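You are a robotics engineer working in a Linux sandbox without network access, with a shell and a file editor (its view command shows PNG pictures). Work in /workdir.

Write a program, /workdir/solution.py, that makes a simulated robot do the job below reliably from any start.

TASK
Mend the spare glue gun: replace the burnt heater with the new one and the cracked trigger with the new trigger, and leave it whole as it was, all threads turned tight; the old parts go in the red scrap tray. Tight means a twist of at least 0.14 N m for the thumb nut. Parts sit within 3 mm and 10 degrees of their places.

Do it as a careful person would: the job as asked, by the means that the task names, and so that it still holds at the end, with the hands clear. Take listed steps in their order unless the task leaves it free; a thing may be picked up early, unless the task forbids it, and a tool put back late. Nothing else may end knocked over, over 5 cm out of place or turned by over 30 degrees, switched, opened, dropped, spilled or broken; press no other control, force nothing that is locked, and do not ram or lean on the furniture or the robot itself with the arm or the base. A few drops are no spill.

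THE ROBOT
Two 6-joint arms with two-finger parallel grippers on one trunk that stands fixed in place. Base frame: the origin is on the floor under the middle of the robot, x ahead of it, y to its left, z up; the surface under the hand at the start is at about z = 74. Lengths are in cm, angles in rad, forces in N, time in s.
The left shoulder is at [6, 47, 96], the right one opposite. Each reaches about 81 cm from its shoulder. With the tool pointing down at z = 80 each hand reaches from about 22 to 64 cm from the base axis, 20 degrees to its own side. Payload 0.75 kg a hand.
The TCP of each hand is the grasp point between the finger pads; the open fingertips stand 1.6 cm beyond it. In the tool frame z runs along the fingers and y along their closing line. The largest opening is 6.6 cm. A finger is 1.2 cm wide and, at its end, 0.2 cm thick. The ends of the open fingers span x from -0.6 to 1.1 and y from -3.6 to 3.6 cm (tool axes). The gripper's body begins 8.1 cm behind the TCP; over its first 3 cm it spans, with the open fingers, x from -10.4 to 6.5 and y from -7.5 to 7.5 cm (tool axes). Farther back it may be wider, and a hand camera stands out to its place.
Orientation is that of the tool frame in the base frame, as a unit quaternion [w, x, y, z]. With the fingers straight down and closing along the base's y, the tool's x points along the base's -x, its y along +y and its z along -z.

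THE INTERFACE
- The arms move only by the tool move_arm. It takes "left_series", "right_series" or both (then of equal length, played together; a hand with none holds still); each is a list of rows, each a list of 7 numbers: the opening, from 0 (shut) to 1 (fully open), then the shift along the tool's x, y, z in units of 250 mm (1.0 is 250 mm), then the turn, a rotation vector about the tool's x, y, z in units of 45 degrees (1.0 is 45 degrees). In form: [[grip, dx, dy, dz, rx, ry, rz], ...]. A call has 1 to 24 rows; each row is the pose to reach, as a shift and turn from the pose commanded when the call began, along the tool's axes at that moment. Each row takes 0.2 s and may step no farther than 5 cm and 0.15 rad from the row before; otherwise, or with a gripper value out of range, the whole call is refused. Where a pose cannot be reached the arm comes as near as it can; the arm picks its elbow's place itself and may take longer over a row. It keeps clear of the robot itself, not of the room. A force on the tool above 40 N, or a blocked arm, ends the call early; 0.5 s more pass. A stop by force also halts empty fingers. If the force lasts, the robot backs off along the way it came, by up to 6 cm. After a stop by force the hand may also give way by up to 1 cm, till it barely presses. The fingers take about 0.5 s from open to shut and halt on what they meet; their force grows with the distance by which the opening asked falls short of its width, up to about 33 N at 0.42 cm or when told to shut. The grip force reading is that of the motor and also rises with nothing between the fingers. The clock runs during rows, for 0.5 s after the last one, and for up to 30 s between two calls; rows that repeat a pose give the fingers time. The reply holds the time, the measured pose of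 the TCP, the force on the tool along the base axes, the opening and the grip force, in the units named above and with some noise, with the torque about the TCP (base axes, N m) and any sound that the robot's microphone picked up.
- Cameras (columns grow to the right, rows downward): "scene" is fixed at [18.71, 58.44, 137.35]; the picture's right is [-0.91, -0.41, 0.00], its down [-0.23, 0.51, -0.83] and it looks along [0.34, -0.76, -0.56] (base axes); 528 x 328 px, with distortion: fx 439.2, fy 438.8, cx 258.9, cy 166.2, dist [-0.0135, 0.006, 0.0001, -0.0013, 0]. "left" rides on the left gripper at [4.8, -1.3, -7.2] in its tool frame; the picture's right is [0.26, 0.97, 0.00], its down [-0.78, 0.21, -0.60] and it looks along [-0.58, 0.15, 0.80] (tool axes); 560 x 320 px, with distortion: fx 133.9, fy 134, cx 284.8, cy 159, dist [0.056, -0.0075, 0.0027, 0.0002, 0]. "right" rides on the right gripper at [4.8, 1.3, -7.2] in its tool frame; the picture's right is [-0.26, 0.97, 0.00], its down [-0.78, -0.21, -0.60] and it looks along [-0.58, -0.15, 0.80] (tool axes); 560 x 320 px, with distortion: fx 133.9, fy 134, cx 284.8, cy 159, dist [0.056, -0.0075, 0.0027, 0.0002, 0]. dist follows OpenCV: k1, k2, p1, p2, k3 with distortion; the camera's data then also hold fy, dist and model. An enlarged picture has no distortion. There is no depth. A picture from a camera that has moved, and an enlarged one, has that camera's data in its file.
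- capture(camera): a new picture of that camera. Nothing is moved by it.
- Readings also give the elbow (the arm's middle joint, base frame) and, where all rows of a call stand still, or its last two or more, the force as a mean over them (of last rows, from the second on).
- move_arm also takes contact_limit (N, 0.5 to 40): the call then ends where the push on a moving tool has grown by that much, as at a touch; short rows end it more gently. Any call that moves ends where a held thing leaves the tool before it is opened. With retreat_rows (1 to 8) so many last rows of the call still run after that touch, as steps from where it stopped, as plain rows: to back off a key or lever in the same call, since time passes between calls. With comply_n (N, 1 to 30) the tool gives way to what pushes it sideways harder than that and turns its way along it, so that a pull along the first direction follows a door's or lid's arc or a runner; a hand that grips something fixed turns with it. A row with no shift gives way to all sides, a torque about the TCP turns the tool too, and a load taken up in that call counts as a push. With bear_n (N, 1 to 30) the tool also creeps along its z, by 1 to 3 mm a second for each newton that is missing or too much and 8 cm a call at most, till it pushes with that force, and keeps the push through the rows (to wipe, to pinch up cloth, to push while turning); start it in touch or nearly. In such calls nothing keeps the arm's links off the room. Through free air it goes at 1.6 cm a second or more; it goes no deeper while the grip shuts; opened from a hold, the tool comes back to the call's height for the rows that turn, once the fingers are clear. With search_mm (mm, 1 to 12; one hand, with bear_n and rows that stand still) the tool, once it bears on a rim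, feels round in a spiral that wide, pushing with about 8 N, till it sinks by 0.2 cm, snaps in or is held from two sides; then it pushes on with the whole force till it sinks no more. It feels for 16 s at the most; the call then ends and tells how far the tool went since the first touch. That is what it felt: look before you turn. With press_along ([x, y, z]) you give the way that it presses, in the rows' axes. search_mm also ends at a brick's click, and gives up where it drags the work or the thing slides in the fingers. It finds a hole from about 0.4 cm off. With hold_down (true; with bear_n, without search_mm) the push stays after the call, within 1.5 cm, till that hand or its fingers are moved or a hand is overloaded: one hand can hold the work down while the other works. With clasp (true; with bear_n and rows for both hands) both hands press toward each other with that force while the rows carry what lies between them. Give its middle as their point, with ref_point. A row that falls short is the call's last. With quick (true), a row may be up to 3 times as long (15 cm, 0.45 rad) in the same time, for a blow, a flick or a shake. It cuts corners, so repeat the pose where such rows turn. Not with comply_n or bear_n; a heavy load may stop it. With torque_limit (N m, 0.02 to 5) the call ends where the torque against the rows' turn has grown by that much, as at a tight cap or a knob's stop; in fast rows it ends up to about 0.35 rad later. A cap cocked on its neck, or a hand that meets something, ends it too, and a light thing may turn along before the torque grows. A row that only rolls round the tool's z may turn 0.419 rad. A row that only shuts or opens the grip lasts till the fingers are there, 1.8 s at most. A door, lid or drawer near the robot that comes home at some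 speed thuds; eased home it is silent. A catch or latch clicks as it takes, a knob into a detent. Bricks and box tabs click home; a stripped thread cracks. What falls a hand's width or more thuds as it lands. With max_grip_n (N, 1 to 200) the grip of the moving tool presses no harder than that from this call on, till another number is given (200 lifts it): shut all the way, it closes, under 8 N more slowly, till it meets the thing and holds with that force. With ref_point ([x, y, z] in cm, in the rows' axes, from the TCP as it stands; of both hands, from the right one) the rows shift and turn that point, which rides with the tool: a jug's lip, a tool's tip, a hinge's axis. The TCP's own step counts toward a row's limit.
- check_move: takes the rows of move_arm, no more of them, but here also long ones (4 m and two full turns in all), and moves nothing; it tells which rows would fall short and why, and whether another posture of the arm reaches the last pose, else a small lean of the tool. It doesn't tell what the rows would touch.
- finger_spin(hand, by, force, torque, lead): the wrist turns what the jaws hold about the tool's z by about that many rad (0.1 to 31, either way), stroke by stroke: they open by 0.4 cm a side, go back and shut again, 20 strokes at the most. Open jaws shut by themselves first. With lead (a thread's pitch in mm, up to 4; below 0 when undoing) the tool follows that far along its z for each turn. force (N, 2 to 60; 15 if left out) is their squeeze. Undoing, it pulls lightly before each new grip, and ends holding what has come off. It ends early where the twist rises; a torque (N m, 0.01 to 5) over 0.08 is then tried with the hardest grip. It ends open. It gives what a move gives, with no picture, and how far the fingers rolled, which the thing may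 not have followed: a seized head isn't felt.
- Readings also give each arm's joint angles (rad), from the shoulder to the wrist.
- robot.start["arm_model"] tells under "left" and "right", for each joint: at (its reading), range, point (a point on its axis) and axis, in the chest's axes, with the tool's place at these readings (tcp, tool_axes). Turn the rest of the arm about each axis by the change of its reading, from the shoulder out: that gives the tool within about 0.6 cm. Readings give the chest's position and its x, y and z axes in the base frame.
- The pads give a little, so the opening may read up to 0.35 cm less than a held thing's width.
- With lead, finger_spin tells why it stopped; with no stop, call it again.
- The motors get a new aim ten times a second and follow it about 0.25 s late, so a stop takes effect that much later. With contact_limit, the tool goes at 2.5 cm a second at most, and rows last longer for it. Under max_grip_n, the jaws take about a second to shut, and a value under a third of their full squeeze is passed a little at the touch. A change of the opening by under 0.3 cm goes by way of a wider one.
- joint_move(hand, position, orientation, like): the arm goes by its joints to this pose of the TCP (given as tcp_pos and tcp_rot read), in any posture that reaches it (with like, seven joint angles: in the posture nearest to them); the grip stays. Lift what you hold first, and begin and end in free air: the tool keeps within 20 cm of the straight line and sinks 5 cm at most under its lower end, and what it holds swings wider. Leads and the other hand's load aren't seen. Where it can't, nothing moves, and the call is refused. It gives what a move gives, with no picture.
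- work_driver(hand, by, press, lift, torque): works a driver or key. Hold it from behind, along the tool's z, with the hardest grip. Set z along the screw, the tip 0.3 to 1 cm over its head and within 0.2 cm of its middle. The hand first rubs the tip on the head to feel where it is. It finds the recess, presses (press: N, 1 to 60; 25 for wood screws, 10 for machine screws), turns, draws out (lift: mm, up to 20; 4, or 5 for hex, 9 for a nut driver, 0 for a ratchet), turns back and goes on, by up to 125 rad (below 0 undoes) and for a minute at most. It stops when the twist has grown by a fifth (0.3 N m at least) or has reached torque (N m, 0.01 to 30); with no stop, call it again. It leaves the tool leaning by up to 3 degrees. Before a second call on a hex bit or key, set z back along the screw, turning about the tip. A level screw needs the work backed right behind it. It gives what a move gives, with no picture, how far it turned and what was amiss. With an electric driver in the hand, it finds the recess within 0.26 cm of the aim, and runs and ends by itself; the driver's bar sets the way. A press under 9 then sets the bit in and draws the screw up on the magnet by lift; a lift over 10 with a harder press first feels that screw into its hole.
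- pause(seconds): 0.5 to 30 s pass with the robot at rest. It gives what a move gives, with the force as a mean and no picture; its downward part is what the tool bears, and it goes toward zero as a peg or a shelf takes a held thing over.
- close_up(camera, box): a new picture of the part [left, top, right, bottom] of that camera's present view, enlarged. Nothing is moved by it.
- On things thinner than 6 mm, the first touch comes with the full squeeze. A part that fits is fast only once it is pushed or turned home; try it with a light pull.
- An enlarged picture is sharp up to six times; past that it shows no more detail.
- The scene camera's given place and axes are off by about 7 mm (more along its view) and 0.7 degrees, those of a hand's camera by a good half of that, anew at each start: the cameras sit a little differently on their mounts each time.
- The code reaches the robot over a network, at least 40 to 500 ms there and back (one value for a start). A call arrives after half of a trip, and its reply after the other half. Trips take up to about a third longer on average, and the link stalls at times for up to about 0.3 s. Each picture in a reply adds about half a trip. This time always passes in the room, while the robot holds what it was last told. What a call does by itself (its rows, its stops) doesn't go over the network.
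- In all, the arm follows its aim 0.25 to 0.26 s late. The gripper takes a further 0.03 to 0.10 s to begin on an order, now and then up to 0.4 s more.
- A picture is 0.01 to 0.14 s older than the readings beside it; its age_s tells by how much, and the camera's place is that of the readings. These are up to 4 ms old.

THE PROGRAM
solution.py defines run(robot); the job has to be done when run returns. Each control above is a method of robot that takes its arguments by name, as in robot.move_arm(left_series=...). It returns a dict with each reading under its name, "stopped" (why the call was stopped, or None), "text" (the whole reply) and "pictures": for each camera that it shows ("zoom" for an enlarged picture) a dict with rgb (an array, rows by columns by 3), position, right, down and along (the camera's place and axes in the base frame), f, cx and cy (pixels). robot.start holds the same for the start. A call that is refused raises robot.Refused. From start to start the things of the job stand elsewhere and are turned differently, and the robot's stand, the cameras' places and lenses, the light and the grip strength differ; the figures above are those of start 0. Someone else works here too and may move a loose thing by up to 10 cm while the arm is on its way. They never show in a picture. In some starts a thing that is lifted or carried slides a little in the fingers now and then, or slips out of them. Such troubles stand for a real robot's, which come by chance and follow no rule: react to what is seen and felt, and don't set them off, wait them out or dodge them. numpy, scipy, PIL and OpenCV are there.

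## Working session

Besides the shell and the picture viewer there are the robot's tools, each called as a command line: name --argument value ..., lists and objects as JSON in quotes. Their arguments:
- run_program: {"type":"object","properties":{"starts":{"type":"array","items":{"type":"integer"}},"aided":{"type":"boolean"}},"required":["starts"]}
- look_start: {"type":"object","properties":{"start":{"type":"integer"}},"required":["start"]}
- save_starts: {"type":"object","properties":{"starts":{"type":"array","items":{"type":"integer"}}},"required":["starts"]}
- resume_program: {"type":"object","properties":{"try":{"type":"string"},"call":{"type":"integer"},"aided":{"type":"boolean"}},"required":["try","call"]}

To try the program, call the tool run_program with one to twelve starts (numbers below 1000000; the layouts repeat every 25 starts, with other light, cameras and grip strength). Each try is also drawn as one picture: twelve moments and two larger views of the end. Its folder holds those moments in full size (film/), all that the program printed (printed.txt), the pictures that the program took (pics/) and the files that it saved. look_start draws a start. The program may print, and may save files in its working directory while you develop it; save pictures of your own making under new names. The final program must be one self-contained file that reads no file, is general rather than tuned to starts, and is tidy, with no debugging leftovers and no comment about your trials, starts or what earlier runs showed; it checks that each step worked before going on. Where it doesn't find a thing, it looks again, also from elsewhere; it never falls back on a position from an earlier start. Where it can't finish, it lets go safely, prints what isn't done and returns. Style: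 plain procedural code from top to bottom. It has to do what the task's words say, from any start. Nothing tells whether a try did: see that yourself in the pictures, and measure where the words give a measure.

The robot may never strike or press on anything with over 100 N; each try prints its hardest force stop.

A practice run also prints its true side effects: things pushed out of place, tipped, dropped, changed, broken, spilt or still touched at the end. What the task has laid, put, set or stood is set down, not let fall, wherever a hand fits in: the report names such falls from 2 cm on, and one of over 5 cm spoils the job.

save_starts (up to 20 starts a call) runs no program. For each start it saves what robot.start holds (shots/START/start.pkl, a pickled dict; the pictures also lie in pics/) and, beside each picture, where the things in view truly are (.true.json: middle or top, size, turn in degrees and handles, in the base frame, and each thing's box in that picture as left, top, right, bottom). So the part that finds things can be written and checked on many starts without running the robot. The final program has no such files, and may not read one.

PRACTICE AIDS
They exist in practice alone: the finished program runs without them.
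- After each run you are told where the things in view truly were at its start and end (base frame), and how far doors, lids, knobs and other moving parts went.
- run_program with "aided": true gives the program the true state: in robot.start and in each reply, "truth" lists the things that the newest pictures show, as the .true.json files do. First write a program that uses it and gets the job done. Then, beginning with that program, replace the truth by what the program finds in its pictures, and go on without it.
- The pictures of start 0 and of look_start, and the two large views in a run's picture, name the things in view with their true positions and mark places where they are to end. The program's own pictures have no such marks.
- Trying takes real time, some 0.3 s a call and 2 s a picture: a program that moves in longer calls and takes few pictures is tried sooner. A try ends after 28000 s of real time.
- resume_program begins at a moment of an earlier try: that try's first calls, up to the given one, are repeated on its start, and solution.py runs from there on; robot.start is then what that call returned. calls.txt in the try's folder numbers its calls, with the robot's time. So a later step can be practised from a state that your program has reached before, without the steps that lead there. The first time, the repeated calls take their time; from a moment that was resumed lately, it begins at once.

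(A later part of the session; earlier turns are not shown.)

```bash
cd /workdir && cat src/f_carry.py
```

```text
# ---------------------------------------------------------------- planning a carry

LEANS = (0, 8, -8, 15, -15, 21, -21, 26, -26, 31, -31)
# By how much the fingers open wider than a thing, as a rule and where it lies askew; the tilt that tips a thing off its edge.
SPARE, NARROW = 1.3, 0.6
TOPPLE = 45
TRIES = 4


def grips_on(thing):
    """The poses that the tool may take on a thing, in the thing's axes, each with what speaks against it."""
    grips = []
    for number, yaw in enumerate(thing["headings"]):
        for lean in LEANS:
            tips = np.add(thing["grip"], (0, 0, 0.4 * abs(np.sin(np.radians(lean)))))
            grips.append((pose(tips, tool_down(yaw, lean, yaw)) @ pose((-PAD, 0, -TIP)), 1.5 * number if thing["kind"] == "trigger" else 0))
    return grips


def cost_of(hand):
    return 1.5 * hand["resting"] + 1.5 * (not hand["trued"])


def obstacles(job, *but):
    return np.vstack([apply(thing["pose"], thing["dots"]) for thing in known(job, *but)] + job["blocked"])


def clearance(job, tool, width, opening, dots):
    """How far the fingers, between two openings, and the gripper's body stay from the dots and the bench."""
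    x, y, z = apply(inv(tool), dots).T
    up, y = np.clip(TIP - z, 0, 5.6), np.abs(y)
    fingers = np.max([z - TIP, -0.16 - 0.36 * up - x, x - 0.84 - 0.2 * up, width / 2 - y, y - opening / 2 - 0.18 - 0.42 * up], 0)
    body = np.max([z + 8.1, -10.4 - x, x - 6.5, y - 7.5], 0)
    camera = np.max([z + 6.8, 2.5 - x, x - 7.2, y - 3.5], 0)
    corners = apply(tool, [(-10.4, 0, -8.1), (6.5, 7.5, -8.1), (6.5, -7.5, -8.1), (7.2, 0, -6.8)])
    return min(fingers.min(), body.min() - 0.4, camera.min() - 0.4, corners[:, 2].min() - job["floor"] - 0.6)


def strain(hand, job, tool, width, dots, care=1.0):
    """What speaks against a hand's gripping at this pose; None if it can't. care: how much room it is to leave."""
    lean = 180 - tilt_of(tool)
    room = min(margin(hand, tool), margin(hand, raised(tool, 4.5))) if lean < 52 else -1
    if room < 0.04 * (care - 1):
        return None
    gap = clearance(job, tool, width, width + SPARE, dots)
    if gap < 0.2 * care - 0.12:
        return None
    behind = apply(inv(job["gun"]["pose"]) @ tool, level(rect(-10.4, 7.2, -7.5, 7.5), -8.1))
    over_leaflet = np.maximum(behind[:, 1] - 0.7 * behind[:, 2] - 16, 0) * (np.abs(behind[:, 0]) < 30)
    stretched = max(1.05 - posture(hand, tool)[2] + hand["offsets"][2], 0)
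    return (lean / 22) ** 2 + 5 * stretched ** 2 + 8 * max(0.08 - room, 0) + 2 * max(0.25 - gap, 0) + 2 * over_leaflet.max()


def holds_at(job, thing, M, choices, dots):
    """Those of the choices (cost, hand, grip) that work with the thing at pose M, cheapest first."""
    found = [(strain(hand, job, M @ grip, thing["width"], dots), cost, hand, grip) for cost, hand, grip in choices]
    return sorted([(more + cost, hand, grip) for more, cost, hand, grip in found if more is not None], key=lambda hold: hold[0])


def free_places(job, thing, anchor, room, gap, near, step=2.0):
    """Places (cost, anchor, pose in its axes) within a room where the thing would lie a gap clear of all else, nearest first."""
    (x, y, z), half = room
    others = apply(inv(anchor["pose"]), obstacles(job, thing, *([anchor] if anchor["kind"] == "tray" else [])))
    tree, dots = cKDTree(others[:, :2]), thing["dots"][np.unique(np.round(thing["dots"][:, :2] / 0.8), axis=0, return_index=True)[1]]
    middle = np.r_[middle_of(thing, np.eye(4))[:2], 0]
    spots = np.array([(x + a * step, y + b * step, z) for a in range(-int(half[0] / step), int(half[0] / step) + 1)
                      for b in range(-int(half[1] / step), int(half[1] / step) + 1)])
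    places = []
    for yaw in range(0, 360, 30):
        turned = flat(yaw=yaw) @ pose(-middle)
        points = spots[:, None] + apply(turned, dots)
        fits = (np.abs(points[..., :2] - (x, y)) < half).all((1, 2)) & (apply(anchor["pose"], points)[..., 0].min(1) > 24)
        gaps = tree.query(points[fits][..., :2], distance_upper_bound=gap + 1.5)[0].min(1, initial=gap + 1.5)
        places += [(0.1 * norm(apply(anchor["pose"], spot)[:2] - near[:2]) + 0.5 * (gap + 1.5 - g), anchor, pose(spot) @ turned)
                   for spot, g in zip(spots[fits], gaps) if g > gap]
    return sorted(places, key=lambda place: place[0])


def on_board(job, thing, near):
    return free_places(job, thing, job["gun"], BOARD_ROOM, 2.4, near)


def best_place(job, thing, holds, places, dots, onward=None):
    """The cheapest (cost, hand, grip, place) among the holds and the places, or None. onward: choices of which one has to work there too."""
    best = None
    for number, place in enumerate(places):
        M = place[1]["pose"] @ place[2]
        if best is not None and holds[0][0] + place[0] >= best[0] - 0.3:
            break
        useful = [hold for hold in holds if distance(hold[1], M[:3, 3]) < 75 and (best is None or hold[0] + place[0] < best[0])]
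        thorough = number < 12 or number % 37 == 0
        there = holds_at(job, thing, M, useful if thorough else useful[:4], dots)
        next_holds = [(0,)] if onward is None or not there else holds_at(job, thing, M, onward[:10], dots)
        if there and next_holds:
            cost = there[0][0] + place[0] + next_holds[0][0] - (onward[0][0] if onward else 0)
            if best is None or cost < best[0]:
                best = (cost, *there[0][1:], place)
    return best


def plan(job, thing, places):
    """The hand, the grip and the place for the thing's next carry, and whether that is one of the places or a stop on the way."""
    dots = obstacles(job, thing)
    choices = [(cost + cost_of(hand), hand, grip) for hand in job["hands"] for grip, cost in grips_on(thing)]
    holder = [hand for hand in job["hands"] if hand["holds"] is thing]
    holds = [(0, holder[0], inv(thing["held"]))] if holder else holds_at(job, thing, thing["pose"], choices, dots)
    if not holds:
        raise Trouble("no hand gets a grip on the %s" % thing["name"])
    best = best_place(job, thing, holds, places, dots)
    if best:
        return (*best[1:], True)
    for _, anchor, seat in places[::len(places) // 40 + 1]:
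        onward = holds_at(job, thing, anchor["pose"] @ seat, choices, dots)
        near = (thing["pose"][:3, 3] + (anchor["pose"] @ seat)[:3, 3]) / 2
        best = onward and best_place(job, thing, holds, on_board(job, thing, near), dots, onward)
        if best:
            return (*best[1:], False)
    raise Trouble("the hands can't take the %s to its place" % thing["name"])


# ---------------------------------------------------------------- picking up and putting down

IN_PLACE = (0.3, 0.3, 0.05, 0.1, 0.1, 0.5)
IN_SEAT = (0.15, 0.15, 0.015, 0.2, 0.2, 3)
LYING = (0.5, 0.5, 0.05, 0.3, 0.3, 5)
AT_ANY_HEIGHT = (0.5, 0.5, 0.4, 0.3, 0.3, 5)
NUDGES = [(0, 0), (0, 0), (0.1, 0), (-0.1, 0), (0, 0.1), (0, -0.1), (0.2, 0), (-0.2, 0)]


def view_of(hand, *items):
    """A close picture of things (thing, pose), large ones only as far as they lie near the fingertips."""
    tips = apply(hand["at"], (0, 0, TIP))
    points = np.vstack([apply(M, thing["dots"][::5]) for thing, M in items])
    return close_view(hand, np.vstack([points[norm((points - tips)[:, :2], axis=1) < 8], around(tips - (0, 0, 1), 2.5)]))


def see_gun(job, pic):
    """Corrects the gun's pose. Returns whether it was seen."""
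    gun = job["gun"]
    shift(job, gun, levelled(gun, gun["pose"]))
    score = refit(job, [pic], gun, IN_PLACE, 0.4, 1)
    print("   gun", ps(job["gun"]["pose"]), round(score, 2))  # DEV
    return score > SEEN or refit(job, [pic], gun, IN_PLACE, 2.0, 8) > SEEN


def see_thing(hand, job, thing):
    """Corrects the pose of a thing that lies under the hand. Returns whether it was seen there."""
    gun = job["gun"]
    pic = view_of(hand, (thing, thing["pose"]), *[(gun, gun["pose"])] * (thing["on"] is gun))
    if thing["on"] is gun and not see_gun(job, pic):
        return False
    shape, others = outside_of(job, thing)
    if tilt_of(thing["pose"]) > LEVEL:
        frame = pose(middle_of(thing))
        M, score = fit([pic], moved(shape, inv(frame) @ thing["pose"]), frame, (0.5, 0.5, 0.03, 3, 3, 5), 0.8, 6, others)
        thing["pose"] = M @ inv(frame) @ thing["pose"]
        print("   see askew", ps(thing["pose"]), round(score, 2))  # DEV
        return score > 0.8 * SEEN
    if thing["on"] is gun:
        M, score = fit([pic], shape, thing["pose"], IN_SEAT, others=others)
    else:
        M, score = fit([pic], shape, thing["pose"], LYING, 0.8, 6, others)
    level_pose, level_score = fit([pic], shape, M, AT_ANY_HEIGHT, others=others, reach=16)
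    loose, loose_score = fit([pic], shape, M, ANYHOW, others=others, reach=16)
    print("   see", thing["name"], ps(inv(gun["pose"]) @ M), round(score, 2), "level", (inv(M) @ level_pose)[:3, 3].round(2), round(level_score, 2), "loose", ps(inv(M) @ loose), round(loose_score, 2))  # DEV
    if level_score > score + 0.08:
        M, score = level_pose, level_score
    if loose_score > score + 0.12 and (tilt_of(inv(M) @ loose) > 7 or score < SEEN):
        M, score = loose, loose_score
    if score > SEEN:
        shift(job, thing, M)
    return score > SEEN


def see_load(hand, job, pic):
    """Corrects where the held thing sits in the fingers. It can slide and swing between the pads, but hardly otherwise."""
    thing = hand["holds"]
    shape, others = outside_of(job, thing)
    guess, pads = pic["tool"] @ thing["held"], pic["tool"] @ pose((PAD, 0, TIP - 0.4))
    M, score = fit([pic], shape, guess, (0.15, 0.15, 0.02, 0.4, 0.4, 2), others=others)
    shape, play_in_pads = moved(shape, inv(pads) @ guess), (0.5, 0.2, 0.3, 1, 8, 3)
    tries = [fit([pic], shape, pads, play_in_pads, others=others, reach=20)]
    if max(score, tries[0][1]) < 0.9 * thing["best score"]:
        tries += [fit([pic], shape, pads @ pose((0, 0, slide), rot([0, np.radians(swing), 0])), play_in_pads, 1.0, 4, others, 20)
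                  for swing in (-25, -12, 0, 12, 25) for slide in (0, 0.5)]
    loose, loose_score = max(tries, key=lambda t: t[1])
    print("   load", ps(inv(guess) @ M), round(score, 2), "loose", ps(inv(pads) @ loose), round(loose_score, 2))  # DEV
    if loose_score > score + 0.08:
        M, score = loose @ inv(pads) @ guess, loose_score
    if score < SEEN:
        raise Setback("the %s doesn't show in the fingers" % thing["name"])
    thing["held"], thing["pose"], thing["best score"] = inv(pic["tool"]) @ M, M, score


def take_hold(hand, thing):
    """Notes that the shut fingers have a thing between them."""
    if not thing["width"] - 0.5 < hand["opening"] < thing["width"] + 0.3:
        raise Setback("the fingers didn't close on the %s" % thing["name"])
    thing["held"], thing["best score"] = inv(hand["at"]) @ thing["pose"], 0.6
    hand["holds"], thing["on"] = thing, None


def lift_out(hand, entry):
    """Lifts the load straight up and gently, till it is clear of its seat."""
    start = hand["at"]
    for height in np.arange(0.4, entry + 1.6, 0.5):
        glide(hand, raised(start, height), free=False, straight=True)
        if hand["at"][2, 3] > start[2, 3] + entry + 0.2:
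            return
    raise Setback("the %s sticks in its seat" % hand["holds"]["name"])


def pick(hand, job, thing, grip, spare=SPARE):
    top = apply(thing["pose"], thing["dots"])[:, 2].max()
    entry = thing["entry"] if thing["on"] is job["gun"] else 0
    rise(hand, job)
    ask_opening(hand, thing["width"] + spare)
    travel(hand, at_height(hand, thing["pose"] @ grip, job["floor"] + CARRY + 0.4))
    glide(hand, at_height(hand, thing["pose"] @ grip, top + 1.2))
    if not see_thing(hand, job, thing):
        thing["lost"] = True
        raise Setback("the %s isn't where it was" % thing["name"])
    tool = thing["pose"] @ grip
    settle(hand, at_height(hand, tool, top + 0.5), 0.15, 0.35, 3)
    glide(hand, raised(tool, 0.15), straight=True)
    if not settle(hand, tool, 0.1, 0.13, 5) and not settle(hand, tool, 0.25, 0.25, 2):
        raise Setback("the fingers don't get round the %s" % thing["name"])
    miss = (hand["at"] - tool)[:3, 3]  # DEV
    set_opening(hand, 0, max_grip_n=job["squeeze"])
    print("   gripped", thing["name"], hand["opening"], miss.round(2), (hand["at"] - tool)[:3, 3].round(2), hand["joints"].round(2))  # DEV
    if abs(miss_of(hand, tool)[1]) > 0.45:
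        raise Setback("the fingers closed too high or too low on the %s" % thing["name"])
    thing["pose"] = pose(-(inv(hand["at"]) @ tool)[1, 3] * hand["at"][:3, 1]) @ thing["pose"]
    take_hold(hand, thing)
    if entry:
        lift_out(hand, entry)
    rise(hand, job, CARRY)


def lower(hand, goal, height):
    """Lowers the load from a height over its goal till it bears on something. Returns how far above the goal that is."""
    trace = [(hand["at"] - raised(goal, height))[:3, 3].round(2)]  # DEV
    while height > -0.9:
        height -= 0.4
        glide(hand, raised(goal, height), free=False, straight=True)
        trace.append(((hand["at"] - goal)[:3, 3].round(2).tolist(), hand["push"]))  # DEV
        if miss_of(hand, goal)[1] > height + 0.15 and hand["push"] > TOUCH:
            break
    print("   lower", *trace)  # DEV
    return miss_of(hand, goal)[1]


def open_up(hand, job, width):
    """Opens the fingers from a thing of some width, but not so far that they spread against the gun's walls."""
    gun, tool = job["gun"], raised(hand["at"], -0.15)
    walls = np.zeros((1, 3)) if gun["lost"] else apply(gun["pose"], gun["dots"])
    opening = width + next((spare for spare in (SPARE, 0.95) if clearance(job, tool, width, width + spare, walls) > 0.1), NARROW)
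    set_opening(hand, opening)
    if hand["opening"] < min(opening, FULL_OPENING) - 0.22:
        set_opening(hand, hand["opening"] - 0.35)


def let_go(hand, job, place):
    """Opens the fingers, lifts them clear and looks whether the thing lies at its place."""
    thing, (_, anchor, seat) = hand["holds"], place
    hand["holds"], thing["pose"] = None, anchor["pose"] @ seat
    thing["on"] = anchor if seat[2, 3] > 0.1 else None
    open_up(hand, job, thing["width"])
    glide(hand, at_height(hand, hand["at"], apply(thing["pose"], thing["dots"])[:, 2].max() + 1.2), straight=True)
    if not see_thing(hand, job, thing):
        thing["lost"] = True
        raise Setback("the %s doesn't lie where it was put" % thing["name"])


def tool_for(hand, job, place):
    """The tool's pose with which the held thing is at a place."""
    thing = hand["holds"]
    tool = place[1]["pose"] @ place[2] @ inv(thing["held"])
    if strain(hand, job, tool, thing["width"], obstacles(job, thing), 0.0) is None:
        raise Setback("the %s has shifted in the fingers" % thing["name"])
    return tool


def set_down(hand, job, thing, place):
    """Sets the held thing down on the board or in the tray."""
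    _, anchor, seat = place
    travel(hand, at_height(hand, tool_for(hand, job, place), job["floor"] + CARRY))
    see_load(hand, job, view_of(hand, (thing, thing["pose"])))
    if anchor["kind"] == "tray":
        if refit(job, [close_view(hand, apply(anchor["pose"], anchor["dots"][::20]))], anchor, LYING, 1.0, 4) < SEEN:
            anchor["lost"] = True
            raise Setback("the tray isn't where it was")
    goal = tool_for(hand, job, place)
    for height in (2.2, 0.6):
        glide(hand, raised(goal, height), straight=True)
        if hand["push"] > TOUCH:
            break
    if lower(hand, goal, height) > (1.0 if anchor["kind"] == "tray" else 0.55):
        if anchor["kind"] == "tray":
            anchor["lost"] = True
        else:
            job["blocked"].append(apply(anchor["pose"] @ seat, thing["dots"]))
        raise Setback("something lies where the %s was to go" % thing["name"])
    let_go(hand, job, place)


def aside(hand, job, tool):
    """A pose near the given one from which the camera sees past the load to the most of the gun."""
    gun, thing = job["gun"], hand["holds"]

    def sight(M):
        pic = {**hand["lens"], "f": 400.0, "fy": 400.0, "cx": 1000, "cy": 1000, "rgb": np.zeros((2000, 2000, 1), np.uint8), "dist": np.zeros(5)}
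        V = inv(M @ hand["mount"])
        blockers = [apply(V @ M, finger_triangles(hand["opening"])), apply(V @ M @ thing["held"], thing["shape"]["tris"])]
        return len(edge_samples(pic, gun["shape"], V @ gun["pose"], blockers)[0]) * (margin(hand, M) > 0)

    return max([pose(6 * heading(way)) @ tool for way in range(0, 360, 45)], key=sight)


def look_at_seat(hand, job, with_gun=True):
    """Corrects where the load sits in the fingers and where the gun lies under it."""
    gun, thing = job["gun"], hand["holds"]
    pic = view_of(hand, (thing, thing["pose"]), (gun, gun["pose"]))
    see_load(hand, job, pic)
    if with_gun and not see_gun(job, pic):
        raise Setback("the gun doesn't show under the %s" % thing["name"])


def fit_in(hand, job, thing, place):
    """Lowers the held thing into its seat in the gun; where it lands on the rim, looks again and tries a little to the side.

    A shallow seat is told from its rim by a touch beside it."""
    entry, hides_gun, nudges, heights = thing["entry"], thing["kind"] == "cover", list(NUDGES), []
    above = at_height(hand, raised(tool_for(hand, job, place), entry + 0.6), job["floor"] + CARRY + 0.8 * hides_gun)
    if hides_gun:
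        rise(hand, job, CARRY + 0.8)
    travel(hand, aside(hand, job, above) if hides_gun else above)
    look_at_seat(hand, job)
    if hides_gun:
        move(hand, at_height(hand, tool_for(hand, job, place), job["floor"] + CARRY + 0.8), 1.5)
    glide(hand, at_height(hand, raised(tool_for(hand, job, place), entry + 0.6), job["floor"] + CARRY - 0.2))
    while nudges:
        settle(hand, raised(tool_for(hand, job, place), entry + 0.5), 0.15, 0.25, 2)
        look_at_seat(hand, job, not hides_gun)
        goal = tool_for(hand, job, place)
        goal = pose(goal[:3, :2] @ nudges.pop(0) * (1, 1, 0)) @ goal
        settle(hand, raised(goal, entry + 0.25), 0.05, 0.2, 6)
        height = lower(hand, goal, entry + 0.25)
        if height < min(0.3, max([entry - 0.5] + [earlier - 0.22 for earlier in heights])):
            return let_go(hand, job, place)
        if height < 0.3 and not heights:
            nudges.insert(0, (0, 0.35))
        heights.append(height)
        lift_out(hand, goal[2, 3] + entry - hand["at"][2, 3])
    raise Setback("the %s doesn't go into its seat" % thing["name"])


def rough_grips(thing):
    """For a thing that lies askew: grips across it with the pads upright, the width between them,
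    and the pose over level ground in which to let it go so that it comes to lie flat."""
    M = thing["pose"]
    lengthwise = heading(min(thing["headings"], key=lambda yaw: abs(M[2, :3] @ heading(yaw))))
    along = M[:3, :3] @ lengthwise
    frame = flat(*apply(M, thing["grip"])[:2], 0, np.degrees(np.arctan2(along[1], along[0])))
    points = apply(inv(frame) @ M, thing["dots"])
    _, y, z = points[np.abs(points[:, 0]) < 0.7].T
    flanks = min(z[y < y.min() + 0.15].max(), z[y > y.max() - 0.15].max())
    tips = np.array([0, (y.min() + y.max()) / 2, np.clip(flanks - 0.6, z.min() + 0.35, (z.min() + z.max()) / 2 + 0.1)])
    grips = [inv(M) @ frame @ pose(tips + (0, 0, 0.4 * abs(np.sin(np.radians(lean)))), tool_down(yaw, lean, 0)) @ pose((-PAD, 0, -TIP))
             for yaw in (0, 180) for lean in LEANS]
    roll = np.degrees(turn_between(np.cross(along, frame[:3, 1]), M[:3, 2], along))
    leaning = about(middle_of(thing, np.eye(4)), rot(lengthwise * np.radians(roll - TOPPLE * np.sign(roll) * (abs(roll) > 50))))
    return grips, np.ptp(y) + 0.1, raised(leaning, -apply(leaning, thing["dots"])[:, 2].min())


def lay_flat(job, thing):
    """Takes up a thing that lies askew and lets it down on the board; one that stood on edge is tipped past its balance."""
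    grips, thing["width"], leaning = rough_grips(thing)
    dots, places = obstacles(job, thing), [(cost, anchor, seat @ leaning) for cost, anchor, seat in on_board(job, thing, thing["pose"][:3, 3])]
    holds = holds_at(job, thing, thing["pose"], [(cost_of(hand), hand, grip) for hand in job["hands"] for grip in grips], dots)
    best = holds and best_place(job, thing, holds, places, dots)
    try:
        if not best:
            raise Trouble("no hand gets a grip on the %s as it lies" % thing["name"])
        _, hand, grip, (_, anchor, seat) = best
        print("  lay flat", thing["name"], hand["name"], thing["width"], ps(thing["pose"] @ grip), ps(anchor["pose"] @ seat @ grip))  # DEV
        take_turn(hand, job)
        pick(hand, job, thing, grip, NARROW)
        goal = anchor["pose"] @ seat @ inv(thing["held"])
        travel(hand, at_height(hand, goal, job["floor"] + CARRY))
        glide(hand, raised(goal, 1.8), straight=True)
        lower(hand, goal, 1.8)
        glide(hand, raised(hand["at"], 0.1), free=False)
        hand["holds"], thing["lost"] = None, True
        set_opening(hand, hand["opening"] + NARROW + 0.1)
        move(hand, hand["at"] @ pose((0, 0, -3)), 1.0)
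    finally:
        thing["width"] = KINDS[thing["kind"]]["width"]


def sits_at(thing, place):
    """Whether a thing lies as it would at a place, give or take the play of its seat."""
    D = inv(place[1]["pose"] @ place[2]) @ thing["pose"]
    off = middle_of(thing, D) - middle_of(thing, np.eye(4))
    return norm(off[:2]) < 0.3 and off[2] < 0.3 and tilt_of(D) < 7 and (abs(yaw_of(D)) < 7 or thing["kind"] == "nut")


def bring(job, thing, places):
    """Takes a thing to one of the places that places() lists, by way of a stop on the board if need be."""
    for _ in range(2 * TRIES):
        hand = None
        try:
            if thing["lost"]:
                find(job, thing)
            if tilt_of(thing["pose"]) > ASKEW and not any(hand["holds"] is thing for hand in job["hands"]):
                lay_flat(job, thing)
                continue
            hand, grip, place, arrives = plan(job, thing, places())
            print("  plan", thing["name"], hand["name"], ps(thing["pose"] @ grip), ps(place[1]["pose"] @ place[2]), arrives, job_clock(job))  # DEV
            take_turn(hand, job)
            if hand["holds"] is None:
                pick(hand, job, thing, grip)
            rise(hand, job, CARRY)
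            snug = place[1] is job["gun"] and place[2][2, 3] > 0.1
            (fit_in if snug else set_down)(hand, job, thing, place)
            if snug and not sits_at(thing, place):
                raise Setback("the %s doesn't sit right" % thing["name"])
            if arrives:
                return
        except Setback as setback:
            print("Again:", setback)
            if hand and hand["holds"] is None:
                open_up(hand, job, thing["width"])
    raise Trouble("the %s didn't get to its place" % thing["name"])
```

```bash
cd /workdir && cat src/c_shapes.py src/b_fit.py; cat tools/dev.py
```

```text
# ---------------------------------------------------------------- the things' shapes (cm)
# The gun's own axes: x toward its rear, y toward its top, z up from the board.

TIP = 1.6
PAD = 0.34
FINGER = loft(level([(-2.16, 0.55), (1.93, 0.55), (1.98, 2.51), (-2.16, 2.51)], -4.0), level(rect(-0.155, 0.835, 0, 0.18), TIP), skip=(0,))
FINGER_BULK = join(loft(level([(-2.26, 0.48), (2.02, 0.48), (2.07, 2.6), (-2.26, 2.6)], -4.0), level(rect(-0.21, 0.89, -0.05, 0.24), TIP + 0.05)),
                   moved(lathe([(0.85, 0.5), (0.85, 2.6)], 2.44, 4.75, n=12), pose(R=rot([-np.pi / 2, 0, 0]))))

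OUTLINE = np.array([(-7.99, 4.06), (-5.96, 2.85), (-1.92, 2.85), (-0.94, 1.13), (2.1, 1.12), (3.64, -6.47), (4.46, -7.17), (7.44, -6.77),
                    (7.96, -5.85), (6.1, 2.8), (6.85, 2.85), (7.25, 3.55), (7.25, 6.3), (6.44, 7.08), (-5.96, 7.05), (-7.99, 5.83)])
STUDS = np.array([(0.75, 6.15), (5.45, -4.45)])
STUD = lathe([(0.25, 1.3), (0.25, 3.65), (0.17, 3.8)], n=16, skip=(0, 1))
BODY = join(prism(OUTLINE, 0, 0.3, skip=(1,)), wall(OUTLINE[:4], 0.31, 1.3), wall(np.vstack([(1.72, 1.13), OUTLINE[4:]]), 0.31, 1.3),
            *[join(lathe([(0.5, 0.3), (0.5, 1.3)], *stud, n=16, skip=(0,)), moved(STUD, pose((*stud, 0)))) for stud in STUDS])
COVER = join(prism(OUTLINE, 0, 1.6, skip=(0,)), mark(rect(-5.8, -0.93, 4.04, 5.9), 1.61), *[mark(ring(0.32, *stud), 1.61) for stud in STUDS])
NUT = join(lathe([(0.99, 0.23), (0.978, 1.14)], n=32), mark(ring(0.906, n=32), 1.18), mark(ring(0.285), 1.15),
           bulk(lathe([(0.5, 0), (0.5, 0.23)], n=8)))
GUN = join(BODY, moved(COVER, pose((0, 0, 1.3))), *[moved(NUT, pose((*stud, 2.92))) for stud in STUDS])
FEEDER = prism(rect(-1.345, 1.345, -0.9, 0.9), 0, 1.32, skip=(0,))
LINK = join(prism(np.vstack([arc(0.65, 1.6, 0, -125, 125, 17), arc(0.65, -1.6, 0, 55, 305, 17)]), 0, 0.7),
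            mark(ring(0.29, 1.6), 0.7), mark(ring(0.29, -1.6), 0.7))
TRIGGER_PIN = (1.72, 0.29)
TRIGGER = join(prism(np.vstack([arc(0.86, 0, 0, 42, 338, 22), arc(0.45, *TRIGGER_PIN, -80, 100, 9)]), 0, 1.32), mark(ring(0.334), 1.32),
               prism([(0.795, -0.79), (-0.8, -0.8), (-1.29, -5.06), (-0.88, -5.43), (-0.02, -5.13)], 0, 1.23),
               lathe([(0.21, 1.32), (0.21, 1.77), (0.14, 2.0)], *TRIGGER_PIN, n=12, skip=(0, 1)))
HEATER_AXIS = pose((0, 0, 1.01), rot([0, np.pi / 2, 0]))
HEATER = join(prism(rect(-1.88, 1.88, -0.972, 0.972), 0.04, 1.98), moved(lathe([(0.7, 1.88), (0.7, 3.555)], skip=(0,)), HEATER_AXIS),
              moved(lathe([(0.155, -5.83), (0.5, -4.6), (0.5, -1.88)], skip=(1, 2)), HEATER_AXIS))
TRAY_RIM = np.vstack([(6.5, 0.02), arc(1, 5.5, 5.25, 0, 90, 4), arc(1, -5.5, 5.25, 90, 180, 4), arc(1, -5.5, -5.25, 180, 270, 4),
                      arc(1, 5.5, -5.25, 270, 360, 4), (6.5, 0)])
TRAY = join(wall(TRAY_RIM, 0.24, 2.5), bulk(prism(rect(-6, 6, -5.7, 5.7), 0, 0.4)))

# The bench's height and the board's, and the board's middle and half its size in the gun's axes.
BENCH, BOARD = 74.0, 1.2
BOARD_MIDDLE, BOARD_HALF = np.array([-0.8, -2.75, 0]), np.array([37.0, 16.0])

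# Flat room to put things down: its middle and half its size, in the gun's and in the tray's axes.
BOARD_ROOM = (BOARD_MIDDLE, BOARD_HALF - 1.5)
TRAY_ROOM = ((0, 0, 0.4), (5.4, 5.1))

# A kind of thing. colour and spot: what to look for, and where on it. turns, rolls: those about its z and x that leave it alike.
# grip: where the fingertips' middle goes, with the headings that the tool may take there and the width between the pads.
# entry: how far it has to be lifted to come clear of its seat in the gun.
KINDS = {
    "body": {"shape": BODY, "colour": "green", "spot": (1.7, 2.2, 2.9), "area": 100},
    "feeder": {"shape": FEEDER},
    "tray": {"shape": TRAY, "colour": "red", "spot": (0, 0, 1.5), "area": 160, "turns": (0, 180)},
    "cover": {"shape": COVER, "colour": "green", "spot": (1.7, 2.2, 1.6), "area": 90,
              "grip": (4.4, -0.5, 0.7), "headings": (101.5, -78.5), "width": 4.3, "entry": 2.55},
    "nut": {"shape": NUT, "colour": "brass", "spot": (0, 0, 0.9), "area": 3.5, "turns": range(0, 360, 30), "rolls": (0, 180),
            "grip": (0, 0, 0.35), "headings": range(0, 360, 30), "width": 2.0, "entry": 0.45},
    "link": {"shape": LINK, "colour": "dark", "spot": (0, 0, 0.6), "area": 5, "turns": (0, 180), "rolls": (0, 180),
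             "grip": (0, 0, 0.13), "headings": (0, 180), "width": 1.1, "entry": 0.55},
    "heater": {"shape": HEATER, "colour": "red", "spot": (2.7, 0, 1.2), "area": 2.4, "rolls": (0, 90, 180, 270),
               "grip": (-0.1, 0, 1.17), "headings": (0, 180), "width": 2.0, "entry": 1.0},
    "trigger": {"shape": TRIGGER, "colour": "orange", "spot": (0, -1.8, 1.1), "area": 10,
                "grip": (-0.25, -2.3, 0.5), "headings": (-99, 81), "width": 1.42, "entry": 1.5},
}

# Where the parts sit in the gun.
NUT_TIGHT, NUT_FREE = 2.92, 3.42
SEATS = {"cover": flat(z=1.3), "feeder": flat(4.2, 4.95, 0.33), "link": flat(3.2, 3.75, 1.82, 49), "heater": flat(-4.01, 4.96, 0.3),
         "trigger": flat(0.44, 2.25, 0.35)}
# ---------------------------------------------------------------- fitting shapes to pictures

def pixels(pic, points):
    """Where points, given in the camera's axes, lie in a picture."""
    depth = np.maximum(points[..., 2], 0.05)
    x, y = points[..., 0] / depth, points[..., 1] / depth
    if "dist" in pic:
        k1, k2, p1, p2, k3 = pic["dist"]
        r = np.minimum(x * x + y * y, 6.0)
        s = 1 + k1 * r + k2 * r * r + k3 * r ** 3
        x, y = x * s + 2 * p1 * x * y + p2 * (r + 2 * x * x), y * s + p1 * (r + 2 * y * y) + 2 * p2 * x * y
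    return np.stack([pic["f"] * x + pic["cx"], pic.get("fy", pic["f"]) * y + pic["cy"]], -1)


def in_picture(pic, uv, margin=3):
    h, w = pic["rgb"].shape[:2]
    return (uv[..., 0] > margin) & (uv[..., 0] < w - 1 - margin) & (uv[..., 1] > margin) & (uv[..., 1] < h - 1 - margin)


def sample(image, uv):
    uv = uv.astype(np.float32)
    return cv2.remap(image, uv[..., 0], uv[..., 1], cv2.INTER_LINEAR, borderMode=cv2.BORDER_REPLICATE)


def tones(pic):
    """The picture as lightness, red against green, and yellow against blue."""
    if "tones" not in pic:
        rgb = cv2.GaussianBlur(pic["rgb"].astype(np.float32), (0, 0), 0.7)
        r, g, b = np.moveaxis(np.sqrt(rgb / 255 + 0.02), 2, 0)
        pic["tones"] = np.dstack([(r + g + b) / 3, 1.5 * (r - g), 0.5 * (r + g) - b])
    return pic["tones"]


def slopes(pic, stride):
    """How the tones change to the right and downward over so many pixels."""
    if ("slopes", stride) not in pic:
        smooth = cv2.GaussianBlur(tones(pic), (0, 0), 0.45 * stride)
        pic["slopes", stride] = [cv2.Sobel(smooth, cv2.CV_32F, *d) * (0.3 * stride) for d in ((1, 0), (0, 1))]
    return pic["slopes", stride]


def hidden(points, tris, slack=0.04):
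    """Which points (camera's axes) lie behind one of the triangles."""
    a, b, c = tris[:, 0], tris[:, 1], tris[:, 2]
    normal = unit(np.cross(b - a, c - a))
    offset = (normal * a).sum(1)
    front = offset < -1e-6
    a, b, c, normal, offset = a[front], b[front], c[front], normal[front], offset[front]
    rays = points.astype(np.float32)
    covered = rays @ normal.T.astype(np.float32) < (offset - slack).astype(np.float32)
    for p, q in ((a, b), (b, c), (c, a)):
        covered &= rays @ unit(np.cross(q, p)).T.astype(np.float32) >= 0
    return covered.any(1)


def edge_samples(pic, shape, M, blockers=(), spacing=5.0):
    """The visible edge points of a shape at pose M (camera's axes), as edge numbers and shares of their lengths."""
    e = moved(shape, M)["edges"]
    middle = (e[:, :3] + e[:, 3:6]) / 2
    f1, f2 = -(e[:, 6:9] * unit(middle)).sum(1), -(e[:, 9:12] * unit(middle)).sum(1)
    shows = np.where(e[:, 12] > 0, np.maximum(f1, f2) > 0.02, f1 * f2 < 0) & (np.minimum(e[:, 2], e[:, 5]) > 0.5)
    length = np.minimum(norm(pixels(pic, e[:, :3]) - pixels(pic, e[:, 3:6]), axis=1), 1500) * shows
    count = np.diff(np.r_[0, np.round(np.cumsum(length) / spacing)]).astype(int)
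    index = np.repeat(np.arange(len(e)), count)
    share = (np.arange(len(index)) - np.repeat(np.cumsum(count) - count, count) + 0.5) / count[index]
    points = e[index, :3] + share[:, None] * (e[index, 3:6] - e[index, :3])
    seen = in_picture(pic, pixels(pic, points))
    index, share, points = index[seen], share[seen], points[seen]
    outward = unit(e[index, 6:9] + e[index, 9:12])
    seen = ~hidden(points + 0.015 * outward, np.vstack([apply(M, shape["tris"]), *blockers]))
    return index[seen], share[seen]


def edge_points(shape, index, share):
    e = shape["edges"][index]
    return e[:, :3] + share[:, None] * (e[:, 3:6] - e[:, :3]), unit(e[:, 3:6] - e[:, :3])


def edge_normals(pic, M, points, along):
    uv = pixels(pic, apply(M, points))
    tangent = unit(pixels(pic, apply(M, points + 0.01 * along)) - uv)
    return uv, tangent[:, ::-1] * [-1, 1]


def edge_strength(pic, uv, normal, reach):
    """How sharply the picture changes across each edge point, at half-pixel steps to either side."""
    steps = np.arange(-2 * reach - 4, 2 * reach + 5) / 2
    line = uv[:, None] + steps[None, :, None] * normal[:, None]
    tangent = normal[:, None, ::-1] * [1, -1]
    profile = sum(sample(tones(pic), line + k * tangent) for k in (-2, -1, 0, 1, 2)) / 5
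    slope = profile[:, 4:] - profile[:, :-4]
    return norm(slope, axis=2) * in_picture(pic, line[:, 2:-2], 1), steps[2:-2]


def edge_peaks(pic, uv, normal, reach, most=4):
    """The places and weights of the strongest picture edges across each edge point."""
    strength, steps = edge_strength(pic, uv, normal, reach)
    before, here, after = strength[:, :-2], strength[:, 1:-1], strength[:, 2:]
    peak = np.where((here > before) & (here >= after) & (before > 0) & (after > 0), here, 0)
    place = steps[1:-1] + 0.25 * (before - after) / np.minimum(before - 2 * here + after, -1e-9)
    best = np.argsort(-peak, 1)[:, :most]
    peak, place = np.take_along_axis(peak, best, 1), np.take_along_axis(place, best, 1)
    weight = np.clip((peak - 0.008) / 0.04, 0, 1)
    return np.where(weight > 0, place, 99.0), weight


def nearest_peak(place, weight, shift, width):
    """For edge points that have shifted: the miss to the likeliest peak, and its robust weight."""
    miss = place - shift[:, None]
    vote = weight * np.exp(-0.5 * (miss / width) ** 2)
    best = vote.argmax(1)
    rows = np.arange(len(best))
    return miss[rows, best], vote[rows, best]


def nudged(M, x):
    return M @ pose(x[:3], rot(x[3:]))


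def slid(pic, M, points, along, span, turn):
    """The level shift and turn of the frame M (camera's axes) that lays the edge points best on picture edges, and how well."""
    centre = points.mean(0)
    scale = pic["f"] / max(apply(M, centre)[2], 1.0)
    stride = max(round(span * scale / 9), 2)
    gx, gy = slopes(pic, stride)
    step = stride / scale
    grid = np.arange(-int(span / step), int(span / step) + 1) * step
    shifts = np.array([(x, y) for x in grid for y in grid])
    size = np.percentile(norm(points - centre, axis=1), 90)
    count = int(min(np.radians(turn) * size / step, 12))
    best = (np.eye(4), -1)
    for angle in np.arange(-count, count + 1) * np.radians(turn) / max(count, 1):
        turned = about(centre, rot([0, 0, angle]))
        uv, normal = edge_normals(pic, M, apply(turned, points), along @ turned[:3, :3].T)
        dx, dy = [(pixels(pic, apply(M @ pose(d) @ turned, points)) - uv) * 10 for d in ((0.1, 0, 0), (0, 0.1, 0))]
        at = uv + shifts[:, :1, None] * dx + shifts[:, 1:, None] * dy
        normal = normal.astype(np.float32)
        across = norm(sample(gx, at) * normal[:, :1] + sample(gy, at) * normal[:, 1:], axis=2)
        score = (across / (across + 0.08) * in_picture(pic, at)).mean(1) * (1 - 0.08 * (shifts ** 2).sum(1) / span ** 2)
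        if score.max() > best[1]:
            best = (pose((*shifts[score.argmax()], 0)) @ turned, score.max())
    return best


def rough_fit(pic, shape, M, span, turn, blockers, most=250):
    """The best pose within a level shift of span (cm) and turn (degrees) of M, and how well it suits."""
    V = inv(pic["pose"])
    points, along = edge_points(shape, *edge_samples(pic, shape, V @ M, blockers))
    if len(points) < 12:
        return M, 0.0
    every = len(points) // most + 1
    shift, score = slid(pic, V, apply(M, points[::every]), along[::every] @ M[:3, :3].T, span, turn)
    return shift @ M, score


def blockers_in(pic, others):
    return [pic["fingers"]] + [apply(inv(pic["pose"]) @ M, shape["tris"]) for shape, M in others]


def fit(pics, shape, guess, spread, span=0.0, turn=0.0, others=(), reach=9):
    """The pose of a shape that suits the pictures best, and how well (0 to 1).

    spread: how far the guess may be off along and about its own axes (cm, degrees).
    span, turn: the range of a first level search. others: (shape, pose) pairs that may hide it."""
    sigma = np.r_[spread[:3], np.radians(spread[3:])]
    views, blockers = [inv(pic["pose"]) for pic in pics], [blockers_in(pic, others) for pic in pics]
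    if span:
        guess = rough_fit(pics[0], shape, guess, span, turn, blockers[0])[0]
    M = guess
    for stage, (reach, width) in enumerate(((reach, 0.4 * reach), (5, 2.0), (3, 1.2), (3, 0.9))):
        if stage in (0, 2):
            seen = [edge_points(shape, *edge_samples(pic, shape, V @ M, b, 4.0)) for pic, V, b in zip(pics, views, blockers)]
            if sum(len(points) for points, _ in seen) < 12:
                return guess, 0.0
        rows = []
        for pic, V, (points, along) in zip(pics, views, seen):
            if len(points):
                uv, normal = edge_normals(pic, V @ M, points, along)
                rates = [((pixels(pic, apply(V @ nudged(M, d), points)) - uv) * normal).sum(1) for d in np.eye(6) * 1e-5]
                rows.append((np.array(rates).T * 1e5, *edge_peaks(pic, uv, normal, reach)))
        J, place, weight = [np.vstack(column) for column in zip(*rows)]
        back = inv(M) @ guess
        back, x = np.r_[back[:3, 3], rotvec(back)], np.zeros(6)
        for k in range(8):
            miss, vote = nearest_peak(place, weight, J @ x, width * (1.6 if k < 3 else 1))
            trust = vote / (4 * width ** 2)
            x += np.linalg.solve(J.T @ (J * trust[:, None]) + np.diag(sigma ** -2), J.T @ (trust * miss) + (back - x) / sigma ** 2)
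        M = nudged(M, x)
    return M, float(vote.mean())


"""development harness: loads the sources, counts calls, logs pictures"""
import sys,pickle,glob,json,time,os
sys.path.insert(0,'/workdir/tools')
exec(open('/workdir/tools/ba.py').read())
for _f in sorted(glob.glob('/workdir/src/[c-y]_*.py')): exec(compile(open(_f).read(),_f,'exec'))
PICS=[]
_placed=placed
def placed(hand,pic):
    pic=_placed(hand,pic); pic['hand']=hand['name']; pic['opening']=hand['opening']; PICS.append(pic); return pic
def dump(state=None):
    pickle.dump([{k:v for k,v in p.items() if k not in('tones','hues') and not isinstance(k,tuple)} for p in PICS],open('pics.pkl','wb'))
    if state is not None: pickle.dump(strip(state),open('state.pkl','wb'))
def strip(s):
    if isinstance(s,dict): return {k:strip(v) for k,v in s.items() if k not in('robot','tones')}
    if isinstance(s,(list,tuple)): return type(s)(strip(v) for v in s)
    return s
def brief(r):
    return ' | '.join(l for l in r['text'].split('\n') if not l.startswith(('left_','right_','chest')) and 'joints allow' not in l)
def ps(M): return f"{M[:3,3].round(2)} rv{np.degrees(rotvec(M)).round(1)}"
def lastrun(k=-1): return sorted(glob.glob('/workdir/runs/*'),key=lambda d:int(os.path.basename(d).split('_')[0]))[k]
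def show(pic,items,scale=1,**kw):
    V=inv(pic['pose']); return draw(pic,[(s,V@M) for s,M in items],scale,[pic['fingers']],**kw)
class Proxy:
    def __init__(s,robot,base=0,loud=False): s._r=robot; s.n=base; s.start=robot.start; s.Refused=robot.Refused; s.loud=loud; s.clock=0; s.last=None
    def __getattr__(s,k):
        f=getattr(s._r,k)
        def g(**kw):
            s.n+=1
            t=time.time(); c=s.clock; r=f(**kw); s.clock=r.get('clock',s.clock); s.last=r
            open('times.txt','a').write(f'{s.n} {k} sim {s.clock-c:.1f} real {time.time()-t:.1f} at {time.time()%10000:.0f} open {r.get("right_opening")}\n')
            if 'clock' in r:
                b=brief(r)
                b=' | '.join(x for x in b.split(' | ') if 'stops so far' not in x)
                if '|' in b or r['stopped']: print(f'   [{s.n}]',k,b,'STOP:' if r['stopped'] else '',r['stopped'] or '')
            return r
        return g
def ckpt(robot,name,state):
    pickle.dump(strip(state),open(f'ck_{name}.pkl','wb')); print(f'## checkpoint {name} at call {robot.n}, t={robot.clock}')
def restore(robot,run,name):
    st=pickle.load(open(glob.glob(f'/workdir/runs/{run}*/ck_{name}.pkl')[0],'rb'))
    for h in st['H'].values(): h.update(robot=robot,drift=np.zeros(6),push=0,way=np.zeros(6),resting=False,holds=None)
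    return st
def job_clock(job): return getattr(job['hands'][0]['robot'],'clock',0)
def dv(job,thing): return ps(inv(job['gun']['pose'])@thing['pose'])
def truth_of(robot,names=None):
    T=[t for t in robot.last.get('truth',[]) if 'centre' in t]
    return ' '.join(f"{t['name'][-9:]}{t['centre']}/{t['yaw']:.0f}"+(f"/t{t['tilt']}" if t['tilt'] else '') for t in T if (names is None or any(n in t['name'] for n in names)) and 'board' not in t['name'] and 'leaflet' not in t['name'])
def save(robot,name,job):
    hs=job['hands']; rb=hs[0]['robot']; ov=job['overviews']; job['overviews']={}
    for h in hs: h['robot']=None
    pickle.dump(job,open(f'ck_{name}.pkl','wb'))
    for h in hs: h['robot']=rb
    job['overviews']=ov
    print(f'## checkpoint {name} at call {robot.n}, t={robot.clock}')
def load(robot,run,name):
    job=pickle.load(open(glob.glob(f'/workdir/runs/{run}*/ck_{name}.pkl')[0],'rb'))
    for h in job['hands']: h['robot']=robot; h.setdefault('drift',np.zeros(6)); h.setdefault('push',0)
    for t in job['things']: t.update(KINDS[t['kind']],**({'colour':t['colour']} if 'colour' in t else {}))
    return job
def named(job,name): return [t for t in job['things'] if t['name']==name][0]
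LOG=[]
_note=note
def note(hand,reply):
    if 'aim' not in hand: return _note(hand,reply)
    before=hand['joints']-hand['offsets']; aim=hand['aim']
    try: return _note(hand,reply)
    finally:
        q=hand['joints']-hand['offsets']; qa=inverse(hand,hand['base']@aim,q); n=hand['name']
        LOG.append(dict(n=getattr(hand['robot'],'n',0),hand=n,before=before,q=q,aim=qa,way=np.array(hand['way']),drift=hand['drift'].copy(),holds=hand['holds'] and hand['holds']['name'],who=sys._getframe(1).f_code.co_name,
          force=reply[n+'_contact_force'],moment=reply[n+'_moment'],at=hand['at'],opening=hand['opening'],clock=reply['clock']))
_dump=dump
def dump(state=None):
    _dump(state); pickle.dump(LOG,open('log.pkl','wb'))

def dev_step(job,steps):
    rb=job['hands'][0]['robot']; k=len(steps)
    job['steps']=[(v,f.__name__,*t) for v,f,*t in steps]
    save(rb,f'{k:02d}',job); del job['steps']
    print('   next:',steps[0][0] if steps else '',steps[0][2]['name'] if steps else '',truth_of(rb))
_run=run
def full(robot):
    robot=Proxy(robot,0)
    try: _run(robot)
    finally: dump()
def resume(robot,run,name,call,count=99):
    robot=Proxy(robot,call); job=load(robot,run,name)
    steps=[(v,globals()[f],*t) for v,f,*t in job.pop('steps')]
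    for h in job['hands']:
        note(h,robot.start)
        if not h['resting']: glide(h,raised(h['at'],0.3))
    try:
        while steps and count:
            repeat(steps[0][1],job,*steps[0][2:]); steps.pop(0); dev_step(job,steps); count-=1
    except (Trouble,Setback) as e: print('TROUBLE',e)
    finally: dump()
def test_flat(robot):
    robot=Proxy(robot,0)
    try:
        job=new_job(robot); repeat(find,job,job['gun']); steps=steps_for(job)
        for k in range(3): repeat(steps[0][1],job,*steps[0][2:]); steps.pop(0); dev_step(job,steps)
        for t in job['things']:
            if t['name'].startswith('new') and tilt_of(t['pose'])>ASKEW:
                lay_flat(job,t); find(job,t); print('after',ps(t['pose']),tilt_of(t['pose']))
                if tilt_of(t['pose'])>ASKEW: lay_flat(job,t); find(job,t); print('after',ps(t['pose']),tilt_of(t['pose']))
    except (Trouble,Setback) as e: print('TROUBLE',e)
    finally: dump()
```

```bash
cd /workdir && cat runs/032_start103/printed.txt | cut -c1-220 | head -150; ls runs/032_start103
```

```text
   inspect glue gun [44.11 -0.87 74.66] rv[  1.9  -5.2 -88.6] 5 0.77
   trued [41.62  0.34 75.2 ] rv[  0.    0.  -89.8] 0.029 6
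   inspect scrap tray [ 32.3  -27.44  75.12] rv[ 0.4 -0.3 89.9] 0 0.78
## checkpoint 14 at call 26, t=52.0
   next: find new heater 
   inspect new heater [29.88 -9.26 74.8 ] rv[ 1.4  1.  89.3] 2 0.67
## checkpoint 13 at call 36, t=69.9
   next: find new trigger 
   inspect new trigger [ 50.7 -18.6  75.3] rv[ -1.4  -6.1 135.5] 5 0.72
## checkpoint 12 at call 40, t=79.1
   next: take off upper nut 
   gun [41.77  0.48 75.39] rv[ -0.    0.  -89.9] 0.75
   nut [0.758 6.161 2.915] 0.53
   gun [41.65  0.36 75.18] rv[ -0.1   0.1 -90. ] 0.79
   nut [0.746 6.153 2.898] 0.54
   stroke [0.08 0.19] [0.15 0.46] 1.85 1.8 96.6
   left 2040 2160
   gun [41.68  0.32 75.1 ] rv[  0.1   0.1 -89.4] 0.86
   nut [0.773 6.143 2.971] 0.54
   stroke [ 0.08 -0.09] [0.11 0.04] 1.95 0.7 109.9
   left 1920 1831
   gun [41.67  0.3  75.09] rv[  0.1   0.1 -90. ] 0.88
   nut [0.774 6.145 2.991] 0.52
   stroke [0.15 0.08] [0.08 0.07] 1.83 -0.3 122.0
   left 1800 1738
   gun [41.68  0.3  75.09] rv[  0.1   0.1 -90. ] 0.88
   nut [0.769 6.146 3.021] 0.56
   stroke [0.04 0.14] [0.12 0.25] 1.94 0.3 133.9
   left 1681 1604
   gun [41.67  0.33 75.1 ] rv[  0.1   0.1 -89.9] 0.89
   nut [0.777 6.144 3.053] 0.55
   stroke [ 0.06 -0.12] [ 0.15 -0.03] 1.82 -0.5 147.2
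   left 1561 1463
   gun [41.66  0.31 75.11] rv[  0.1   0.1 -90. ] 0.89
   nut [0.773 6.143 3.074] 0.55
   stroke [0.03 0.12] [0.07 0.18] 1.92 -0.4 159.1
   left 1441 1367
   gun [41.65  0.3  75.08] rv[  0.1   0.1 -89.9] 0.91
   nut [0.773 6.141 3.098] 0.55
   stroke [0.04 0.06] [0.08 0.  ] 1.79 0.0 172.4
   left 1321 1256
   gun [41.66  0.31 75.13] rv[  0.1   0.1 -90.1] 0.89
   nut [0.769 6.143 3.121] 0.54
   stroke [0.12 0.06] [0.23 0.27] 1.91 0.8 184.5
   left 1201 1155
   gun [41.67  0.3  75.09] rv[  0.1   0.1 -89.8] 0.89
   nut [0.776 6.141 3.154] 0.56
   stroke [ 0.06 -0.17] [ 0.06 -0.09] 1.83 2.0 198.0
   left 1080 1006
   gun [41.67  0.31 75.09] rv[  0.1   0.1 -90.1] 0.91
   nut [0.77  6.144 3.184] 0.53
   stroke [0.03 0.08] [0.08 0.12] 1.95 0.0 210.0
   left 960 873
   gun [41.68  0.31 75.09] rv[  0.1   0.1 -89.9] 0.92
   nut [0.773 6.144 3.204] 0.56
   stroke [ 0.11 -0.13] [ 0.1  -0.17] 1.84 0.9 223.3
   left 840 780
   gun [41.68  0.39 75.09] rv[  0.1   0.1 -90. ] 0.89
   nut [0.763 6.145 3.232] 0.56
   stroke [0.11 0.06] [0.04 0.17] 1.92 2.2 237.8
   left 721 656
   gun [41.66  0.36 75.09] rv[  0.1   0.1 -90.5] 0.91
   nut [0.775 6.142 3.261] 0.53
   stroke [0.12 0.05] [ 0.14 -0.1 ] 1.82 0.6 249.9
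   left 601 525
   gun [41.67  0.33 75.07] rv[  0.1   0.  -90.3] 0.88
   nut [0.767 6.148 3.293] 0.56
   stroke [0.04 0.03] [0.22 0.24] 1.94 1.8 264.7
   left 481 380
   gun [41.67  0.31 75.09] rv[  0.1   0.1 -89.9] 0.89
   nut [0.771 6.142 3.304] 0.56
   stroke [ 0.09 -0.14] [ 0.09 -0.14] 1.84 -1.2 279.1
   left 360 330
   gun [41.64  0.31 75.11] rv[  0.1   0.1 -90. ] 0.89
   nut [0.776 6.143 3.334] 0.55
   stroke [ 0.1  -0.02] [0.19 0.19] 1.9 1.5 291.4
   left 240 196
   gun [41.67  0.3  75.1 ] rv[  0.1   0.1 -89.9] 0.89
   nut [0.774 6.143 3.356] 0.54
   stroke [ 0.04 -0.09] [ 0.08 -0.1 ] 1.83 0.0 304.8
   left 120 97
   gun [41.65  0.31 75.1 ] rv[  0.1   0.1 -90.1] 0.93
   nut [0.77  6.14  3.383] 0.57
   stroke [0.09 0.05] [0.11 0.22] 1.95 1.0 317.1
   left 0 -25
   gun [41.69  0.29 75.11] rv[  0.1   0.1 -89.9] 0.91
   nut [0.771 6.145 3.411] 0.56
   stroke [ 0.08 -0.07] [ 0.03 -0.08] 1.84 0.1 330.4
   left -120 -151
   gun [41.64  0.26 75.11] rv[  0.1   0.1 -90. ] 0.92
   nut [0.759 6.147 3.436] 0.58
   stroke [0.15 0.1 ] [0.27 0.35] 1.91 0.8 342.9
   left -240 -263
   stayed 0.8012600012159853 followed 0.8573044711636351
   gun [41.64  0.32 75.11] rv[  0.1   0.1 -90. ] 0.9
   nut [0.775 6.143 3.431] 0.59
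   stroke [0.12 0.11] [ 0.28 -0.04] 1.8 0.1 362.0
   left -20 -241
   gun [41.71  0.39 75.09] rv[  0.1   0.1 -89.6] 0.9
   nut [0.764 6.146 3.437] 0.54
   stroke [ 0.04 -0.06] [ 0.14 -0.19] 1.85 -0.8 376.4
   left -139 -267
   gun [41.74  0.35 75.08] rv[  0.1   0.1 -89.5] 0.92
   nut [0.761 6.145 3.442] 0.56
   stroke [0.05 0.08] [ 0.16 -0.11] 1.89 0.2 390.0
   left -259 -289
   stayed 0.5192071074765042 followed 0.7059453141300092
   gun [41.65  0.35 75.08] rv[  0.1   0.1 -90.1] 0.87
   nut [0.764 6.145 3.442] 0.59
   stroke [ 0.1  -0.01] [ 0.49 -0.01] 1.83 -0.1 412.2
   left -19 -288
   gun [41.7   0.33 75.07] rv[  0.1   0.1 -89.5] 0.92
   nut [0.765 6.145 3.437] 0.54
   stroke [0.09 0.05] [ 0.14 -0.08] 1.88 -0.4 427.0
   left -139 -267
   gun [41.71  0.34 75.08] rv[  0.1   0.  -89.5] 0.92
   nut [0.763 6.144 3.445] 0.56
   stroke [0.13 0.1 ] [ 0.37 -0.03] 1.82 -0.2 439.2
   left -258 -304
   stayed 0.32895178910278194 followed 0.5769534914398445
   gun [41.71  0.34 75.08] rv[  0.    0.  -89.5] 0.21
Again: the gun doesn't show under the upper nut
   gun [41.71  0.34 75.08] rv[  0.    0.  -89.5] 0.31
Again: the gun doesn't show under the upper nut
   gun [41.71  0.34 75.08] rv[  0.    0.  -89.5] 0.32
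Again: the gun doesn't show under the upper nut
   gun [41.71  0.34 75.08] rv[  0.    0.  -89.5] 0.3
Again: the gun doesn't show under the upper nut
Stopped: the gun doesn't show under the upper nut.
Not done: take off the upper nut, take off the lower nut, take off the cover, take off the link, scrap the burnt heater, scrap the cracked trigger, put in the new heater, put in the new trigger, put back the link, put ba
calls.txt
ck_12.pkl
ck_13.pkl
ck_14.pkl
film
film.png
log.pkl
pics
pics.pkl
printed.txt
solution.py
times.txt
```

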